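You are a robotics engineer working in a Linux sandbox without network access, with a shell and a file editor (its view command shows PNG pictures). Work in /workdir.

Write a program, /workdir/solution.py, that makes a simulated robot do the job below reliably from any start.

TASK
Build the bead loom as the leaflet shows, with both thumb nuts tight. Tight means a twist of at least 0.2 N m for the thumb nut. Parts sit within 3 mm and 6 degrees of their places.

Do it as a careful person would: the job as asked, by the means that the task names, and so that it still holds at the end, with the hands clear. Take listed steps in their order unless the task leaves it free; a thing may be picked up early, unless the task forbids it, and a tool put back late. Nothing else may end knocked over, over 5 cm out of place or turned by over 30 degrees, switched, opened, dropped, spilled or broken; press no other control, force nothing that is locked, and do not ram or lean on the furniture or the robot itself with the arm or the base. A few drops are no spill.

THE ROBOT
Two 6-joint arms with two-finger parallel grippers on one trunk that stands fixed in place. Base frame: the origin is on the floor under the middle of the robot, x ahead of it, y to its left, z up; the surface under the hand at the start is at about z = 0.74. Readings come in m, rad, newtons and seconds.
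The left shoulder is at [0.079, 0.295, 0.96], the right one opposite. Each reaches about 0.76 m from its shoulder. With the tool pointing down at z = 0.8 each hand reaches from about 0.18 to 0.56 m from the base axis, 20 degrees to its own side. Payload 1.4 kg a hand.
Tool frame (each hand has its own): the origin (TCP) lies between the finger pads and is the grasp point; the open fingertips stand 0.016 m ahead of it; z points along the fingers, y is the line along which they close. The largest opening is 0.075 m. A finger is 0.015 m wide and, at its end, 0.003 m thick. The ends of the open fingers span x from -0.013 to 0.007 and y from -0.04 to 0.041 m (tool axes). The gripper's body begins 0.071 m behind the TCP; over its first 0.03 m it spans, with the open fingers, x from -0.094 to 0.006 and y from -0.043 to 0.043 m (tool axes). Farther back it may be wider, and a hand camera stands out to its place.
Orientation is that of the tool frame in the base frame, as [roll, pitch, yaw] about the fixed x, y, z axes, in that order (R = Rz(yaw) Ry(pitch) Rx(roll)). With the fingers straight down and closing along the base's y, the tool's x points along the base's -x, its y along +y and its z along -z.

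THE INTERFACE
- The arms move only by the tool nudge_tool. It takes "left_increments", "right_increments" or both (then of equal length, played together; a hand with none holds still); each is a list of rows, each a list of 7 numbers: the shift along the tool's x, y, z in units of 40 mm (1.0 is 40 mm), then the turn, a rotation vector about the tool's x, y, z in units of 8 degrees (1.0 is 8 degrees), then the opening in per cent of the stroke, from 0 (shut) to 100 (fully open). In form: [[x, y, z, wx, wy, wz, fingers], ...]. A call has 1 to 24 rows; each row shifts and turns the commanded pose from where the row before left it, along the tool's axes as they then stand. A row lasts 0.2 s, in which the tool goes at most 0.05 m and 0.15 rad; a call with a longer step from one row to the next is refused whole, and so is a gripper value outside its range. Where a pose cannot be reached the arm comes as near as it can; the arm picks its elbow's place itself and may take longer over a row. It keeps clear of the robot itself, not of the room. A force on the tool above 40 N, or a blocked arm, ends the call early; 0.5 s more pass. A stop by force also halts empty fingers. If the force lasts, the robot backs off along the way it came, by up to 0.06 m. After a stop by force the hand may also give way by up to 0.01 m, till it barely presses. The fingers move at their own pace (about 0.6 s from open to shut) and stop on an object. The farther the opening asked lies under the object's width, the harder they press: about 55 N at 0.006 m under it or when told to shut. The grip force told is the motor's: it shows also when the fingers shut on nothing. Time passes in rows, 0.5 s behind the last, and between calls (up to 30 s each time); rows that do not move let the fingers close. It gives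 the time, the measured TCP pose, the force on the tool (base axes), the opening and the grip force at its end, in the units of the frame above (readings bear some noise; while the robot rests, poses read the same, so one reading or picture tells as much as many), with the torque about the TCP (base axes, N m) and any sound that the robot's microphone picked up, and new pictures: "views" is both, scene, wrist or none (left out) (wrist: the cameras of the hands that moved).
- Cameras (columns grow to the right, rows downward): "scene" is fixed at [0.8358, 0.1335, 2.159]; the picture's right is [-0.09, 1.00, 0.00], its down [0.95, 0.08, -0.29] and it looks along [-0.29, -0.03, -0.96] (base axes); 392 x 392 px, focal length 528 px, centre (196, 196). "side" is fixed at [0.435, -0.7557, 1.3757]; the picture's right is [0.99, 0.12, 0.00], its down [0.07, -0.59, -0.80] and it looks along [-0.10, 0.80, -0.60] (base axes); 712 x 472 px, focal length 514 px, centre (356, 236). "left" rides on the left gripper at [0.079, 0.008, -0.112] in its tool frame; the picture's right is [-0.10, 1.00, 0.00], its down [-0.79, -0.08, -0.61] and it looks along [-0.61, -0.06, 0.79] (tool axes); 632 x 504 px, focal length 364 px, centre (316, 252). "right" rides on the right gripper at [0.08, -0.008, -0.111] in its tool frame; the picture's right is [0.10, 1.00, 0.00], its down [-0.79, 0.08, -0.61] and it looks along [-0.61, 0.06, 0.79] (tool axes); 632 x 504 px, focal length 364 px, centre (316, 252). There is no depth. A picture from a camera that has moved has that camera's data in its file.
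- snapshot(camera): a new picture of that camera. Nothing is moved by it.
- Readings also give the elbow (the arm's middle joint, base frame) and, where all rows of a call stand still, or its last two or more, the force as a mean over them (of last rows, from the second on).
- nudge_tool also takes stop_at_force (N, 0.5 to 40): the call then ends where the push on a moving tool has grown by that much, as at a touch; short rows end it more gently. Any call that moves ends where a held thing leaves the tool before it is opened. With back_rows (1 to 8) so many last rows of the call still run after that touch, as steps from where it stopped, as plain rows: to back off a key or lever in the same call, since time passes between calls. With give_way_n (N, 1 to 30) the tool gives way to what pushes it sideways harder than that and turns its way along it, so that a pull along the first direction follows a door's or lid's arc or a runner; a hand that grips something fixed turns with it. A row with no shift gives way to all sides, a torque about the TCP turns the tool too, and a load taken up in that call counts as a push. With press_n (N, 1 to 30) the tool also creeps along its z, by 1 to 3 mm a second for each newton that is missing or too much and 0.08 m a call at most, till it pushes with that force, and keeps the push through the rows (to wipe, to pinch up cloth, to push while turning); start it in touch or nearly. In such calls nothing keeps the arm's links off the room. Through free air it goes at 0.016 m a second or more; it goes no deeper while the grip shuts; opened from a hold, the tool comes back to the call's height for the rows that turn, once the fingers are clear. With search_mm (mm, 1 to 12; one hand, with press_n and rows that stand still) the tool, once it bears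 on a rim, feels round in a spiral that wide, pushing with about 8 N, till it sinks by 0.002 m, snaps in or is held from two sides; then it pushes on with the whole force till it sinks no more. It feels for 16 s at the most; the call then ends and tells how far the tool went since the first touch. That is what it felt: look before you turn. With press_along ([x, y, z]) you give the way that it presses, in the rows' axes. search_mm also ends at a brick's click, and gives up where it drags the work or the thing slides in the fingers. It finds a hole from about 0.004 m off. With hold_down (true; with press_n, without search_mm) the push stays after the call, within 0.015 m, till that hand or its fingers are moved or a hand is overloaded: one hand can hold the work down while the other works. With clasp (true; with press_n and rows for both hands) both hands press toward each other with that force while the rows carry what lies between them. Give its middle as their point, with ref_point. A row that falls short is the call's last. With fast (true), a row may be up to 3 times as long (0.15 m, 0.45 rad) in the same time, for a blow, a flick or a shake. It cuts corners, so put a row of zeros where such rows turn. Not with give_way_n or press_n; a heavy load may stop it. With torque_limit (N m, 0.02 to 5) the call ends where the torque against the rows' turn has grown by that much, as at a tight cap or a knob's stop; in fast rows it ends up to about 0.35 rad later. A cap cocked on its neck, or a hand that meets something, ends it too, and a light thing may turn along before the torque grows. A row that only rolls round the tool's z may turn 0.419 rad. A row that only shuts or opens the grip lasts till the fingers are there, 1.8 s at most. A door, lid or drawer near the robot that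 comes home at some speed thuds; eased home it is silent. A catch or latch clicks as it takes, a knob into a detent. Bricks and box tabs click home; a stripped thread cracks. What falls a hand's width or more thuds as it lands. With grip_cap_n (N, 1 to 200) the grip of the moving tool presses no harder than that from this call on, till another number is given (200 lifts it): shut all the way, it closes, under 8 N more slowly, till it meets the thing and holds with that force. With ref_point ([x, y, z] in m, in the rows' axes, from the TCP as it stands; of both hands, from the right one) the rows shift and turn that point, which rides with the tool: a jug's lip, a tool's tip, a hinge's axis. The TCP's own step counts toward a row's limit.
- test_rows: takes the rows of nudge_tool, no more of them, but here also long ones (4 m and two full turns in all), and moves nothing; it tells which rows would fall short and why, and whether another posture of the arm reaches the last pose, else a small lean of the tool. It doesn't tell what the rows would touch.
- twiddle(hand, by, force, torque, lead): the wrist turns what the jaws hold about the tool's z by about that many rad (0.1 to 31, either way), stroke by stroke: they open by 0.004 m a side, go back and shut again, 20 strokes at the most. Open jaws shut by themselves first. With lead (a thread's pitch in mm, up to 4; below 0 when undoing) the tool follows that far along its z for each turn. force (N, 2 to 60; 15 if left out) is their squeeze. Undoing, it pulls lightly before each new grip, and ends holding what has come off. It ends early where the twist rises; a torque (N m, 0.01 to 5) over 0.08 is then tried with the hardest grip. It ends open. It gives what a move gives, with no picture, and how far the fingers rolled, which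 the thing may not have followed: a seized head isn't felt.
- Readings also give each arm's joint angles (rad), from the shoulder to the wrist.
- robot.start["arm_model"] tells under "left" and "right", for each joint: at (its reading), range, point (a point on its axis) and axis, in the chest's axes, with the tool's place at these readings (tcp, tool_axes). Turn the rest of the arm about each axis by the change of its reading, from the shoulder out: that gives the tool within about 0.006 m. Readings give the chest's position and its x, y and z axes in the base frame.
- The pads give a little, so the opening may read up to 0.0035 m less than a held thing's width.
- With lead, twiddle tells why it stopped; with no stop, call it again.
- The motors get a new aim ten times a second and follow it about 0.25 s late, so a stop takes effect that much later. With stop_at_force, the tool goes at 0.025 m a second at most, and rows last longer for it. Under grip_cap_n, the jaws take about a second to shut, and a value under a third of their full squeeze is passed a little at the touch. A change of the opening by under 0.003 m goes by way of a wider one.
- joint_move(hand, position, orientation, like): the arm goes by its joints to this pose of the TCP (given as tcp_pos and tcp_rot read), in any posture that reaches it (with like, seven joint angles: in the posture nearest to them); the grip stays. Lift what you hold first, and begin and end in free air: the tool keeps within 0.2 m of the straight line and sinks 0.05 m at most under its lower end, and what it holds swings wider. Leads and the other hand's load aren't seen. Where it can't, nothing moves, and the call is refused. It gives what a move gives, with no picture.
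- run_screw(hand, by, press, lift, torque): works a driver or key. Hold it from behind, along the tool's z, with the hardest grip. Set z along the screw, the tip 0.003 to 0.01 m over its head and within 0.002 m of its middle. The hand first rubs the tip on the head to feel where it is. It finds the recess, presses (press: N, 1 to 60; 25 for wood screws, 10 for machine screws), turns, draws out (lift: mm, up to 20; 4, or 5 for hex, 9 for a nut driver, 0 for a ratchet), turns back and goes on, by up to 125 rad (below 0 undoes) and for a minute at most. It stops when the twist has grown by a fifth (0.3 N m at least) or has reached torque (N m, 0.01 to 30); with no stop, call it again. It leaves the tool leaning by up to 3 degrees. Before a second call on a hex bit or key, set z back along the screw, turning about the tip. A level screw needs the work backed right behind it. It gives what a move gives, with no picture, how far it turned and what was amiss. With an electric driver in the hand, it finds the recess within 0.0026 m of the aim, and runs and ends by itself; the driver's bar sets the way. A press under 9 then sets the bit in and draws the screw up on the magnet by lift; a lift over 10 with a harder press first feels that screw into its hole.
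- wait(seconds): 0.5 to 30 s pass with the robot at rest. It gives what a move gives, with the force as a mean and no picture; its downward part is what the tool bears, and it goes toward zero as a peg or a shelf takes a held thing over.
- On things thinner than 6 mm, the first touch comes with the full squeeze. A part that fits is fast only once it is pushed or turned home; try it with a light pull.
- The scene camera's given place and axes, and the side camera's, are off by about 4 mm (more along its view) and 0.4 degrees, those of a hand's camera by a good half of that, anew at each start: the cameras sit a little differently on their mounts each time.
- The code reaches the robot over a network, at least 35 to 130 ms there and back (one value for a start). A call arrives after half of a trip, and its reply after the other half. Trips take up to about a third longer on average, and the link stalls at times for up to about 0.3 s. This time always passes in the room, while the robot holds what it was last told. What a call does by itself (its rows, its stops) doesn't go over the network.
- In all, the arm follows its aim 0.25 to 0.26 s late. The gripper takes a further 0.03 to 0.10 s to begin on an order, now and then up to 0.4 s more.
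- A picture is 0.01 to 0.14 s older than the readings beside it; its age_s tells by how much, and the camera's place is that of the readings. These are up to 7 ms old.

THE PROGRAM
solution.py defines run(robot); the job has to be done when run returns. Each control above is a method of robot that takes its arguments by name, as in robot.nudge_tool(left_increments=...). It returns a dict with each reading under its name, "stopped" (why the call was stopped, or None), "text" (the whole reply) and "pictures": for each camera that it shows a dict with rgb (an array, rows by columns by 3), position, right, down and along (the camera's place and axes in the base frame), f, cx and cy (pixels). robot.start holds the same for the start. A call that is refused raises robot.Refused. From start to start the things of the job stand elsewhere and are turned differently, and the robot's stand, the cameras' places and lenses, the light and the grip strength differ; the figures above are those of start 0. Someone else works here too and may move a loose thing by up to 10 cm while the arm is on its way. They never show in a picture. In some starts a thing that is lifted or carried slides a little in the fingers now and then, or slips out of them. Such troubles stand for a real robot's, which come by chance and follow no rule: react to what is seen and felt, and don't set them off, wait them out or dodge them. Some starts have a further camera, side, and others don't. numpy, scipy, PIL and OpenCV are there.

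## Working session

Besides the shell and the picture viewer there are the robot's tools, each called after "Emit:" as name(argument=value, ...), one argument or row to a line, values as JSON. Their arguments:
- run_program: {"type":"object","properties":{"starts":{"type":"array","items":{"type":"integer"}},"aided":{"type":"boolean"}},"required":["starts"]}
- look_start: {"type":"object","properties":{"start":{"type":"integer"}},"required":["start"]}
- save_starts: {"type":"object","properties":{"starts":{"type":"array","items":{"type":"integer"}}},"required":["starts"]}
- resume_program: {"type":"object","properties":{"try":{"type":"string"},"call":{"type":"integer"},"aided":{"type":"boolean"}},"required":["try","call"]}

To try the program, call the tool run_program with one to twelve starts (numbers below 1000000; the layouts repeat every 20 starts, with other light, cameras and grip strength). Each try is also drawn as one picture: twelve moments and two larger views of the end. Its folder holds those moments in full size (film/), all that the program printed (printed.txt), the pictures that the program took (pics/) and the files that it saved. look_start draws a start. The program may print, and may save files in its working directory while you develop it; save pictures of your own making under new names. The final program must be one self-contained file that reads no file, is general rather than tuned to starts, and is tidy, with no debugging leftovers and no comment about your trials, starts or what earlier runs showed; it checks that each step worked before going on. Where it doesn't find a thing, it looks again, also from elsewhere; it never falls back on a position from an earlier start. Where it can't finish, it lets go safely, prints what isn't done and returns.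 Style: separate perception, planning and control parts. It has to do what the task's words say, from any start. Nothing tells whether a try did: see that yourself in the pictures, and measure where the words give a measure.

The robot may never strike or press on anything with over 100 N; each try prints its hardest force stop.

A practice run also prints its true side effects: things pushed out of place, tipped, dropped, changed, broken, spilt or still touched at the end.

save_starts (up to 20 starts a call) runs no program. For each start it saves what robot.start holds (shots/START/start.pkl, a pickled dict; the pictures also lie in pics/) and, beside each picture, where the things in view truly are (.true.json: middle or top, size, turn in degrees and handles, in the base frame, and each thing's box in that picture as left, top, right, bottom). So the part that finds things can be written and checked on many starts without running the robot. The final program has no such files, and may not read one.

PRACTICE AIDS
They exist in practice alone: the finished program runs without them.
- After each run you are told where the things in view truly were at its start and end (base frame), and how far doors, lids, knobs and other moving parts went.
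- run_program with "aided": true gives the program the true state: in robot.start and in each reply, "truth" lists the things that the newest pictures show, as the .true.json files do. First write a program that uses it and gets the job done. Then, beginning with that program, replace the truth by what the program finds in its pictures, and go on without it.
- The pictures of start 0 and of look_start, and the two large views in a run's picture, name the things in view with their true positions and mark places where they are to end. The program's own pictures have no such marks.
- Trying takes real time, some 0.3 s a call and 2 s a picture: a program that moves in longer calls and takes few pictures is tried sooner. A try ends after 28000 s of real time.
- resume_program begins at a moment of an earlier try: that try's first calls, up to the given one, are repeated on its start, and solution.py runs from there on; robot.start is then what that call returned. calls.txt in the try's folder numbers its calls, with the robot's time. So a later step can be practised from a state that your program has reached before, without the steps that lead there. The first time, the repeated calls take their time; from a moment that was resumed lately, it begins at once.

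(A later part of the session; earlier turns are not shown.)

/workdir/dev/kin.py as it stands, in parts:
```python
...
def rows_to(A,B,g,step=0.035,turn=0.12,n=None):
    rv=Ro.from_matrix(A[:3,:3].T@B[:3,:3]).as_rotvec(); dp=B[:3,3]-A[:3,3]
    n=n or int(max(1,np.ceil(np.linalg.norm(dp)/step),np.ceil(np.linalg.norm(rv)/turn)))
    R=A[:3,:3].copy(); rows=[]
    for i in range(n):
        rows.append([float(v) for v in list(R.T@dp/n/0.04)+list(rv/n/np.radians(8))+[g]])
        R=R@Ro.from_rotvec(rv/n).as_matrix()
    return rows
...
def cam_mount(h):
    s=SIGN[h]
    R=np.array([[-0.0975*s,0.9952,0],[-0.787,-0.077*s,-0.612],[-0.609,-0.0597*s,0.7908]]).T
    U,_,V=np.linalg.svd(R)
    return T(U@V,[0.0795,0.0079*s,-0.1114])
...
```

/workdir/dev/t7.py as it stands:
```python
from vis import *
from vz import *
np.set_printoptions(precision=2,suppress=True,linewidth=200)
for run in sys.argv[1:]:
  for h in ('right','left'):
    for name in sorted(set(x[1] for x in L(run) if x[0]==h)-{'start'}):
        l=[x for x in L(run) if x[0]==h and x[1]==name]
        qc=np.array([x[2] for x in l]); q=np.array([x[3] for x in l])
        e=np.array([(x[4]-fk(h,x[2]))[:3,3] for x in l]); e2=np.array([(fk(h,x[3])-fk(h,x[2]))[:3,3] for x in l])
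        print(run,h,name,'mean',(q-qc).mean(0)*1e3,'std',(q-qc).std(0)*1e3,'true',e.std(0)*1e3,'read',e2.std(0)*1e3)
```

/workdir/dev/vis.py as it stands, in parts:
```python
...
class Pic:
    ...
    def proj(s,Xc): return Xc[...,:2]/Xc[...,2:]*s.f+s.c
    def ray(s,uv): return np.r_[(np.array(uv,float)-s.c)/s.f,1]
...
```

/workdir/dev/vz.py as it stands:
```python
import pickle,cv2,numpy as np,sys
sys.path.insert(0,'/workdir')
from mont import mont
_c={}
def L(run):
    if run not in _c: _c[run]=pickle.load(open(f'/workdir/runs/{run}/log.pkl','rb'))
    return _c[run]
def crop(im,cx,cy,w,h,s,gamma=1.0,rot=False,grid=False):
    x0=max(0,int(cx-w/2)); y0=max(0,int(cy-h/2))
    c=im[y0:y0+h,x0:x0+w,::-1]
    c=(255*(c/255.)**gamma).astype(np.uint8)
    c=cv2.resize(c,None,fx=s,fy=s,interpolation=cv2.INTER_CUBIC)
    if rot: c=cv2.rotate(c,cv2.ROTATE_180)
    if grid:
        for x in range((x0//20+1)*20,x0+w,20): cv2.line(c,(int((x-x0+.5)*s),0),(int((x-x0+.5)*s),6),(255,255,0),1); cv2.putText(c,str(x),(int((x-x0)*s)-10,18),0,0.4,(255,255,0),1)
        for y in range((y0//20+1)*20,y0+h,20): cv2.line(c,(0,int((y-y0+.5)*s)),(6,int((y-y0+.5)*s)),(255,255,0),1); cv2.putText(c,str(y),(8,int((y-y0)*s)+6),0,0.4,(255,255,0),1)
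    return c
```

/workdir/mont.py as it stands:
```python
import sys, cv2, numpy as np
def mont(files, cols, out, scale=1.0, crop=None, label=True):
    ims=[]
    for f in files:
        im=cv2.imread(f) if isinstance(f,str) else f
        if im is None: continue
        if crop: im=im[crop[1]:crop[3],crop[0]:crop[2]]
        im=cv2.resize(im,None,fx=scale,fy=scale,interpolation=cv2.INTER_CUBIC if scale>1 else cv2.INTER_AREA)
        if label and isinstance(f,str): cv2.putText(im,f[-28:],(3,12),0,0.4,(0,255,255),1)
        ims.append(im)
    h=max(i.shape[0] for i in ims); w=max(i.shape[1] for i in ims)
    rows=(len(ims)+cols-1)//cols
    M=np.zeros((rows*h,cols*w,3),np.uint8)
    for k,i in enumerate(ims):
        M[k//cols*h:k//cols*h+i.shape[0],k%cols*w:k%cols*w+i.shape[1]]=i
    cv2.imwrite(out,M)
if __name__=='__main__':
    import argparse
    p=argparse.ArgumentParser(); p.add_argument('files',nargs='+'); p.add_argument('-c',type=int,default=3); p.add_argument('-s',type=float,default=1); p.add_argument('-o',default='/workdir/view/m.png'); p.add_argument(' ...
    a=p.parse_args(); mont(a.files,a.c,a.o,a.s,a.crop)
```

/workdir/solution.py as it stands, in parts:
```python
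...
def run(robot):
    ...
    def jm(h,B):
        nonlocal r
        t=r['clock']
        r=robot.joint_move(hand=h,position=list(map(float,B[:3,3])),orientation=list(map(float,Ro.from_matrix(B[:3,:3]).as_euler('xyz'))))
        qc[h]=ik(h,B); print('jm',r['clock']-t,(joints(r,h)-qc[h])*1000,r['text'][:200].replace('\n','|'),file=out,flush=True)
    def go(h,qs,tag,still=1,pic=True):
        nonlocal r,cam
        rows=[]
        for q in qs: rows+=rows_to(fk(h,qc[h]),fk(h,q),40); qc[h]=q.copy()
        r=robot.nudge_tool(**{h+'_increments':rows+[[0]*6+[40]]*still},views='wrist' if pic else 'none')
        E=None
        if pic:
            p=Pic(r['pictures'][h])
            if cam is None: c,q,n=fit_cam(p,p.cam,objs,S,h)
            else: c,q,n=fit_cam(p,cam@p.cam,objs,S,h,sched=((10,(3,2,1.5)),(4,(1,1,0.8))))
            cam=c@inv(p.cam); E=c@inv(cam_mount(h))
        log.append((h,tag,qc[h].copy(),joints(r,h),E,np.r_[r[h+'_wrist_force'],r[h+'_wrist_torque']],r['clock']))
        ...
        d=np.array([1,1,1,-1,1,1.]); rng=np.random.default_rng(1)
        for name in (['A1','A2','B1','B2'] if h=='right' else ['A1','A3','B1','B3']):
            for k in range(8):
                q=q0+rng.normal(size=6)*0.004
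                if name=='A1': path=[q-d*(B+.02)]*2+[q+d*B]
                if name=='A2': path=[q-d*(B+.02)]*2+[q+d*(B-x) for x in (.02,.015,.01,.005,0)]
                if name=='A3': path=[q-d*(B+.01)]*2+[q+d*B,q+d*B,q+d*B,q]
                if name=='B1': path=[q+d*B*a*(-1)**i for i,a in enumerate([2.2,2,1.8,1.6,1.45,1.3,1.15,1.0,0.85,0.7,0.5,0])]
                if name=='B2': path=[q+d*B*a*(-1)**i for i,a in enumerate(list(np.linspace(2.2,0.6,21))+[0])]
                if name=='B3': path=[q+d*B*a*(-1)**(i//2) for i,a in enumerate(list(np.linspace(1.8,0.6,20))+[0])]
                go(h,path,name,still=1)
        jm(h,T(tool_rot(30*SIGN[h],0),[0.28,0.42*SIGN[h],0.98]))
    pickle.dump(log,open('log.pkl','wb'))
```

Emit:
run_program(
  starts=[7,8],
  aided=true,
)

```text
start 7: the program crashed; ended at 78 s after 30 calls; force stops 0; side effects: none; picture: runs/008_start7/film.png
truly, at the start (base frame, m): loom base middle [0.499, -0.001, 0.766], turned -90.0 degrees; loom cheek middle [0.389, 0.276, 0.785], turned -22.0 degrees; loom cheek middle [0.371, 0.231, 0.785], turned -22.0 degrees; warp roller middle [0.55, 0.306, 0.76], turned -75.0 degrees; spring reed middle [0.563, 0.26, 0.76], turned -75.0 degrees; clamp bar middle [0.338, 0.395, 0.745], turned -135.0 degrees; teal thread spool middle [0.347, -0.479, 0.758], turned -157.0 degrees; loom cheek middle [0.404, -0.245, 0.785], turned -16.0 degrees; loom cheek middle [0.391, -0.291, 0.785], turned -16.0 degrees; warp roller middle [0.557, -0.284, 0.76], turned -77.0 degrees; spring reed middle [0.568, -0.332, 0.76], turned -77.0 degrees; clamp bar middle [0.336, -0.384, 0.745], turned -93.0 degrees; red thread spool middle [0.655, 0.386, 0.758], turned 113.0 degrees; thumb nut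 middle [0.294, 0.132, 0.747], turned 55.0 degrees; thumb nut middle [0.371, 0.044, 0.747], turned 125.0 degrees; cheek stand middle [0.406, -0.27, 0.748], turned -16.0 degrees
truly, at the end (base frame, m): loom base middle [0.499, -0.001, 0.766], turned -90.0 degrees; loom cheek middle [0.389, 0.276, 0.785], turned -22.0 degrees; loom cheek middle [0.371, 0.231, 0.785], turned -22.0 degrees; warp roller middle [0.55, 0.306, 0.76], turned -75.0 degrees; spring reed middle [0.563, 0.26, 0.76], turned -75.0 degrees; clamp bar middle [0.338, 0.395, 0.745], turned -135.0 degrees; teal thread spool middle [0.347, -0.479, 0.758], turned -157.0 degrees; loom cheek middle [0.404, -0.245, 0.785], turned -16.0 degrees; loom cheek middle [0.391, -0.291, 0.785], turned -16.0 degrees; warp roller middle [0.557, -0.284, 0.76], turned -77.0 degrees; spring reed middle [0.568, -0.332, 0.76], turned -77.0 degrees; clamp bar middle [0.336, -0.384, 0.745], turned -93.0 degrees; red thread spool middle [0.655, 0.386, 0.758], turned 113.0 degrees; thumb nut middle [0.294, 0.132, 0.747], turned 55.0 degrees; thumb nut middle [0.371, 0.044, 0.747], turned 125.0 degrees; cheek stand middle [0.406, -0.27, 0.748], turned -16.0 degrees
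Traceback (most recent call last):
  File "solution.py", line 48, in run
    go(h,path,name,still=1)
    ~~^^^^^^^^^^^^^^^^^^^^^
  File "solution.py", line 21, in go
    r=robot.nudge_tool(**{h+'_increments':rows+[[0]*6+[40]]*still},views='wrist' if pic else 'none')
Refused: the rows must be a list of 1 to 24 entries

start 8: the program crashed; ended at 83 s after 30 calls; force stops 0; side effects: none; picture: runs/008_start8/film.png
truly, at the start (base frame, m): loom base middle [0.522, 0.033, 0.766], turned -89.0 degrees; loom cheek middle [0.422, 0.355, 0.785], turned -10.0 degrees; loom cheek middle [0.414, 0.308, 0.785], turned -10.0 degrees; warp roller middle [0.602, 0.322, 0.76], turned -122.0 degrees; spring reed middle [0.577, 0.281, 0.76], turned -122.0 degrees; clamp bar middle [0.342, 0.223, 0.745], turned -168.0 degrees; teal thread spool middle [0.542, -0.39, 0.758], turned 79.0 degrees; loom cheek middle [0.401, -0.215, 0.785], turned 25.0 degrees; loom cheek middle [0.421, -0.258, 0.785], turned 25.0 degrees; warp roller middle [0.605, -0.227, 0.76], turned -103.0 degrees; spring reed middle [0.594, -0.274, 0.76], turned -103.0 degrees; clamp bar middle [0.389, -0.342, 0.745], turned 95.0 degrees; red thread spool middle [0.539, 0.416, 0.758], turned 125.0 degrees; thumb nut middle [0.415, 0.207, 0.747], turned 99.0 degrees; thumb nut middle [0.395, 0.124, 0.747], turned -121.0 degrees; cheek stand middle [0.419, -0.233, 0.748], turned 25.0 degrees
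truly, at the end (base frame, m): loom base middle [0.522, 0.033, 0.766], turned -89.0 degrees; loom cheek middle [0.422, 0.355, 0.785], turned -10.0 degrees; loom cheek middle [0.414, 0.308, 0.785], turned -10.0 degrees; warp roller middle [0.602, 0.322, 0.76], turned -122.0 degrees; spring reed middle [0.577, 0.281, 0.76], turned -122.0 degrees; clamp bar middle [0.342, 0.223, 0.745], turned -168.0 degrees; teal thread spool middle [0.542, -0.39, 0.758], turned 79.0 degrees; loom cheek middle [0.401, -0.215, 0.785], turned 25.0 degrees; loom cheek middle [0.421, -0.258, 0.785], turned 25.0 degrees; warp roller middle [0.605, -0.227, 0.76], turned -103.0 degrees; spring reed middle [0.594, -0.274, 0.76], turned -103.0 degrees; clamp bar middle [0.389, -0.342, 0.745], turned 95.0 degrees; red thread spool middle [0.539, 0.416, 0.758], turned 125.0 degrees; thumb nut middle [0.415, 0.207, 0.747], turned 99.0 degrees; thumb nut middle [0.395, 0.124, 0.747], turned -121.0 degrees; roller rest middle [0.6, -0.25, 0.751], turned -103.0 degrees
Traceback (most recent call last):
  File "solution.py", line 48, in run
    go(h,path,name,still=1)
    ~~^^^^^^^^^^^^^^^^^^^^^
  File "solution.py", line 21, in go
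    r=robot.nudge_tool(**{h+'_increments':rows+[[0]*6+[40]]*still},views='wrist' if pic else 'none')
Refused: the rows must be a list of 1 to 24 entries
```

```bash
cd /workdir/dev; python t7.py 008_start7 008_start8
```

```text
Traceback (most recent call last):
  File "/workdir/dev/t7.py", line 6, in <module>
    for name in sorted(set(x[1] for x in L(run) if x[0]==h)-{'start'}):
                                         ~^^^^^
  File "/workdir/dev/vz.py", line 6, in L
    if run not in _c: _c[run]=pickle.load(open(f'/workdir/runs/{run}/log.pkl','rb'))
                                          ~~~~^^^^^^^^^^^^^^^^^^^^^^^^^^^^^^^^^^^^^
FileNotFoundError: [Errno 2] No such file or directory: '/workdir/runs/008_start7/log.pkl'
```

```bash
cd /workdir; python - <<'E'
s=open('solution.py').read()
s=s.replace("rows_to(fk(h,qc[h]),fk(h,q),40)","rows_to(fk(h,qc[h]),fk(h,q),40,0.049,0.149)").replace("np.linspace(2.2,0.6,21)","np.linspace(1.8,0.6,19)").replace("np.linspace(1.8,0.6,20)","np.linspace(1.6,0.6,18)")
s=s.replace("                go(h,path,name,still=1)\n","                try: go(h,path,name,still=1)\n                except robot.Refused as e: print(name,e); jm(h,G)\n")
open('solution.py','w').write(s)
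E
```

```text
(no output)
```

Emit:
run_program(
  starts=[7],
  aided=true,
)

```text
start 7: the program ran to its end; ended at 182 s after 82 calls; force stops 0; side effects: none; picture: runs/009_start7/film.png
truly, at the start (base frame, m): loom base middle [0.499, -0.001, 0.766], turned -90.0 degrees; loom cheek middle [0.389, 0.276, 0.785], turned -22.0 degrees; loom cheek middle [0.371, 0.231, 0.785], turned -22.0 degrees; warp roller middle [0.55, 0.306, 0.76], turned -75.0 degrees; spring reed middle [0.563, 0.26, 0.76], turned -75.0 degrees; clamp bar middle [0.338, 0.395, 0.745], turned -135.0 degrees; teal thread spool middle [0.347, -0.479, 0.758], turned -157.0 degrees; loom cheek middle [0.404, -0.245, 0.785], turned -16.0 degrees; loom cheek middle [0.391, -0.291, 0.785], turned -16.0 degrees; warp roller middle [0.557, -0.284, 0.76], turned -77.0 degrees; spring reed middle [0.568, -0.332, 0.76], turned -77.0 degrees; clamp bar middle [0.336, -0.384, 0.745], turned -93.0 degrees; red thread spool middle [0.655, 0.386, 0.758], turned 113.0 degrees; thumb nut middle [0.294, 0.132, 0.747], turned 55.0 degrees; thumb nut middle [0.371, 0.044, 0.747], turned 125.0 degrees; cheek stand middle [0.406, -0.27, 0.748], turned -16.0 degrees
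truly, at the end (base frame, m): loom base middle [0.499, -0.001, 0.766], turned -90.0 degrees; loom cheek middle [0.389, 0.276, 0.785], turned -22.0 degrees; loom cheek middle [0.371, 0.231, 0.785], turned -22.0 degrees; warp roller middle [0.55, 0.306, 0.76], turned -75.0 degrees; spring reed middle [0.563, 0.26, 0.76], turned -75.0 degrees; clamp bar middle [0.338, 0.395, 0.745], turned -135.0 degrees; teal thread spool middle [0.347, -0.479, 0.758], turned -157.0 degrees; loom cheek middle [0.404, -0.245, 0.785], turned -16.0 degrees; loom cheek middle [0.391, -0.291, 0.785], turned -16.0 degrees; warp roller middle [0.557, -0.284, 0.76], turned -77.0 degrees; spring reed middle [0.568, -0.332, 0.76], turned -77.0 degrees; clamp bar middle [0.336, -0.384, 0.745], turned -93.0 degrees; red thread spool middle [0.655, 0.386, 0.758], turned 113.0 degrees; thumb nut middle [0.294, 0.132, 0.747], turned 55.0 degrees; thumb nut middle [0.371, 0.044, 0.747], turned 125.0 degrees; cheek stand middle [0.406, -0.27, 0.748], turned -16.0 degrees
B2 the rows must be a list of 1 to 24 entries
B2 the rows must be a list of 1 to 24 entries
B2 the rows must be a list of 1 to 24 entries
B2 the rows must be a list of 1 to 24 entries
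B2 the rows must be a list of 1 to 24 entries
B2 the rows must be a list of 1 to 24 entries
B2 the rows must be a list of 1 to 24 entries
B2 the rows must be a list of 1 to 24 entries
```

```bash
cd /workdir/dev; python t7.py 009_start7
```

```text
009_start7 right A1 mean [ -6.85 -22.82  -4.38  10.5  -17.77 -14.43] std [2.47 3.28 6.43 4.91 1.71 3.57] true [1.08 1.26 1.12] read [1.15 1.29 1.14]
009_start7 right A2 mean [ -8.47 -22.8  -12.34  14.38 -16.14 -13.22] std [1.23 2.98 5.14 3.14 1.21 2.51] true [0.74 0.57 0.46] read [0.8  0.48 0.53]
009_start7 right B1 mean [-0.24  2.96 -0.29  2.67 -1.34 -1.06] std [1.67 3.63 2.84 1.76 0.63 2.49] true [0.79 1.05 1.49] read [0.66 0.77 1.36]
009_start7 left A1 mean [ -5.59 -23.72  -3.87   9.87 -15.49 -11.89] std [1.72 6.43 6.28 3.42 2.69 3.04] true [0.52 0.93 1.61] read [0.5  0.9  1.65]
009_start7 left A3 mean [-0.09 -0.07  3.05  1.25 -1.49  3.58] std [2.68 3.69 5.32 2.88 1.87 2.52] true [0.7  1.47 1.75] read [0.93 1.36 1.94]
009_start7 left B1 mean [ 0.39 -0.56  2.97  0.79 -0.43 -0.51] std [0.66 5.04 5.05 2.33 1.47 1.52] true [0.88 0.65 2.05] read [0.77 0.53 1.68]
009_start7 left B3 mean [-2.03  2.18  0.81  1.49 -2.42 -3.08] std [1.12 2.69 3.79 1.69 1.28 2.33] true [0.68 0.64 0.93] read [0.7  0.68 0.82]
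```

```bash
cd /workdir/dev; cat > t6.py <<'E'
from models import *
from vz import *
np.set_printoptions(precision=1,suppress=True,linewidth=200)
# finger +x face rectified on plane x=6
ims=[]
for run in ('005_start17','005_start4'):
  for hand in ('right','left'):
    w,pic=[(r[h+'_width'],Pic(r['pictures'][h])) for h,tag,B,r in L(run) if tag=='finger' and h==hand][2]
    ys,zs=np.meshgrid(np.arange(-70,70,.37),np.arange(25,-100,-.37)); X=np.dstack([6+0*ys,ys,zs])/1000; C=inv(cam_mount(hand))
    uv=pic.proj(X@C[:3,:3].T+C[:3,3]).astype(np.float32); im=cv2.remap((255*(pic.rgb[:,:,::-1]/255)**.6).astype(np.uint8),uv[...,0],uv[...,1],cv2.INTER_CUBIC)
    for z,t in [(14.5,2.7),(0,5.2),(-10,7.5),(-21,11.5),(-35,17),(-52,25),(-62,27),(-75,27)]:
        for s in (1,-1): cv2.circle(im,(int((s*(w*500+t)+70)/.37),int((25-z)/.37)),2,(0,0,255),-1)
    ims.append(im)
for s in (3,5):
    st=pickle.load(open(f'/workdir/shots/{s}/start.pkl','rb'))
    a=crop(st['pictures']['scene']['rgb'],196,196,392,392,2,grid=True); b=crop(st['pictures']['side']['rgb'],230 if s==3 else 350,140,360,280,2,grid=True)
    if s==3: cv2.imwrite('../view/m2.png',np.hstack([a,np.vstack([b,np.zeros((784-560,720,3),np.uint8)])]))
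mont(ims,4,'../view/m.png')
E
python t6.py
```

```text
(no output)
```

View /workdir/view/m.png

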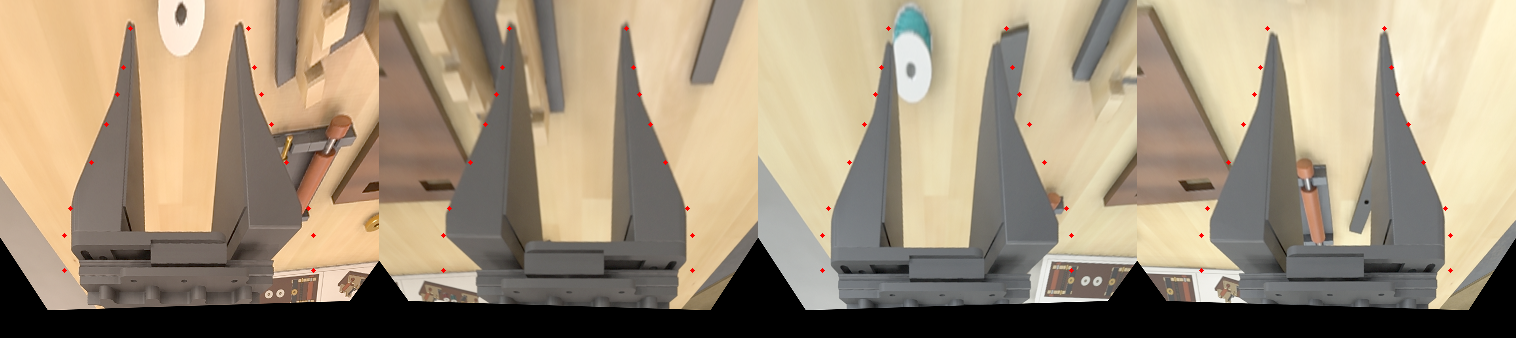

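View /workdir/view/m2.png

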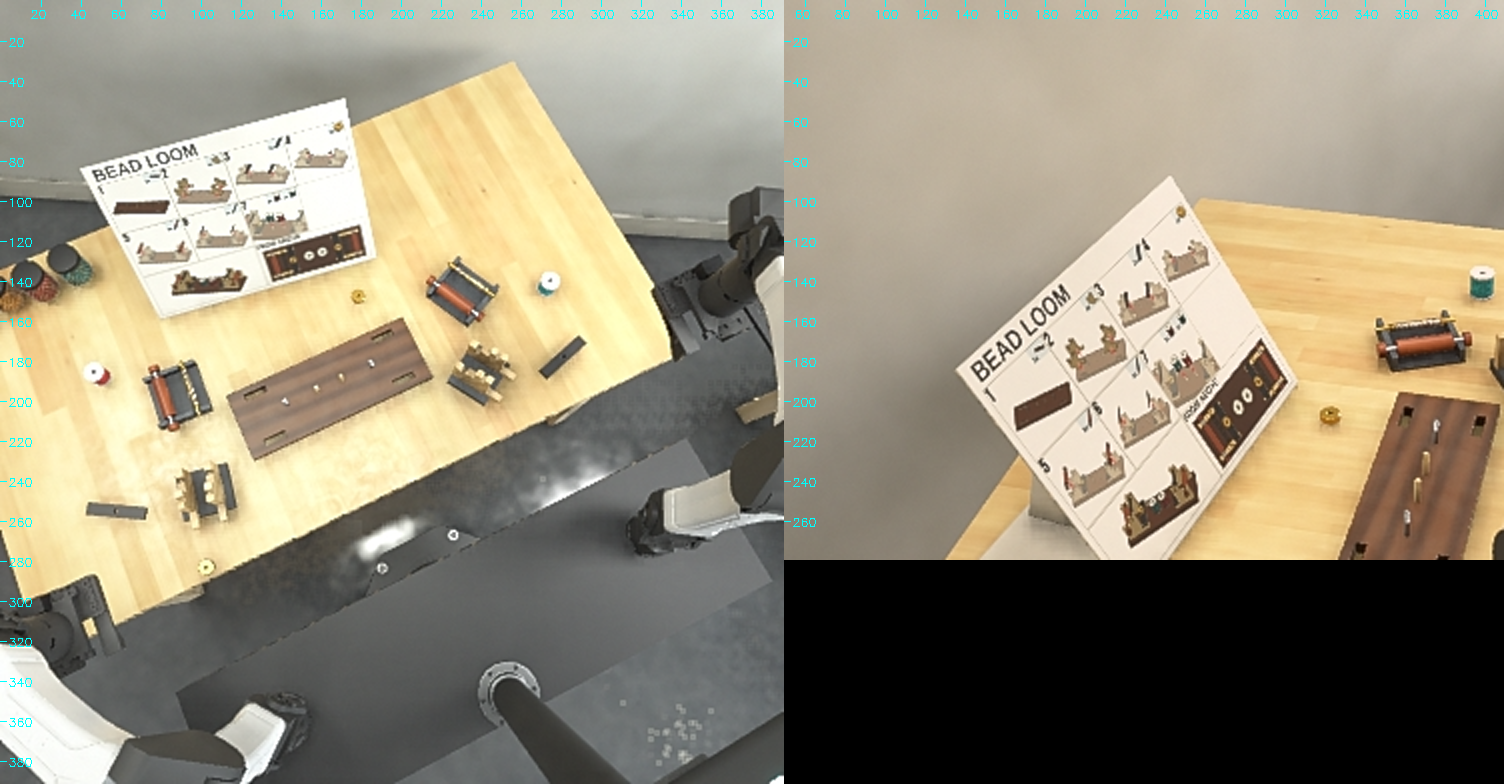

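```bash
cd /workdir/dev; cat > t6.py <<'E'
from models import *
from vz import *
np.set_printoptions(precision=1,suppress=True,linewidth=200)
st=pickle.load(open(f'/workdir/shots/3/start.pkl','rb'))
A,B=Pic(st['pictures']['scene']),Pic(st['pictures']['side'])
def tri(a,b):
    M=0;v=0
    for p,uv in ((A,a),(B,b)):
        d=p.cam[:3,:3]@p.ray(uv); d/=np.linalg.norm(d); P=np.eye(3)-np.outer(d,d); M=M+P; v=v+P@p.cam[:3,3]
    return np.linalg.solve(M,v)*1000
TL,TR,BR=tri((39.7,82.7),(135,183.5)),tri((172,48.2),(242.3,86.5)),tri((187,127.5),(305.5,189.5))
print(TL,TR,BR,np.linalg.norm(TL-TR),np.linalg.norm(BR-TR),np.degrees(np.arccos((TR-BR)[2]/np.linalg.norm(BR-TR))))
for uv in ((187,127.5),(80,158.5)):
    d=A.cam[:3,:3]@A.ray(uv); print((A.cam[:3,3]+d*(0.745-A.cam[2,3])/d[2])*1000)
print(st['text'][:100]); print({k:v for k,v in st['pictures']['left'].items() if k!='rgb'})
print(L('005_start4')[3][3]['text'])
E
python t6.py
```

```text
[ 919.4  252.5 1010.7] [ 859.1 -159.  1013.6] [ 713.2 -136.   758.1] 415.9119038061727 295.1057326759634 30.03612348750031
[ 717.5 -138.2  745. ]
[771.9 273.5 745. ]
clock: 0.0
left_tcp_pos: [0.2545, 0.4745, 0.9572]
left_tcp_rot: [-3.14, -0.017, -3.135]
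left_wrist_f
{'position': array([0.2, 0.5, 1.1]), 'right': array([ 0.1,  1. , -0. ]), 'down': array([ 0.8, -0.1,  0.6]), 'along': array([ 0.6, -0.1, -0.8]), 'f': 364.0, 'cx': 316.0, 'cy': 252.0, 'age_s': 0.048}
clock: 6.8
left_tcp_pos: [0.359, 0.3577, 0.9315]
left_tcp_rot: [-3.134, -0.245, -3.131]
left_wrist_force: [-3.7, -0.2, -1.1]
left_mean force: [-3.84, -0.72, -1.08]
left_wrist_torque: [-0.02, -0.06, 0.03]
left_width: 0.0751
left_gripper_force: 0.0
left_joint angles: [-0.155, 0.534, 0.0, 1.41, 1.442, 1.599, -0.141]
left_elbow: [0.2111, 0.3266, 1.1874]
right_tcp_pos: [0.3586, -0.3596, 0.9307]
right_tcp_rot: [3.132, -0.25, -3.131]
right_wrist_force: [-3.3, -0.3, -0.6]
right_mean force: [-3.4, 0.42, -0.91]
right_wrist_torque: [0.02, -0.05, 0.02]
right_width: 0.0747
right_gripper_force: 0.0
right_joint angles: [-0.157, 0.538, 0.0, 1.41, 1.442, 1.602, -0.162]
right_elbow: [0.2154, -0.3264, 1.1883]
right joints allow a turn about the tool's z of: [2.269, -1.92]
chest position: [-0.0, 0.0, 0.9599]
chest axes: [[1.0, 0.0, 0.0], [0.0, 1.0, 0.0], [0.0, 0.0, 1.0]]
```

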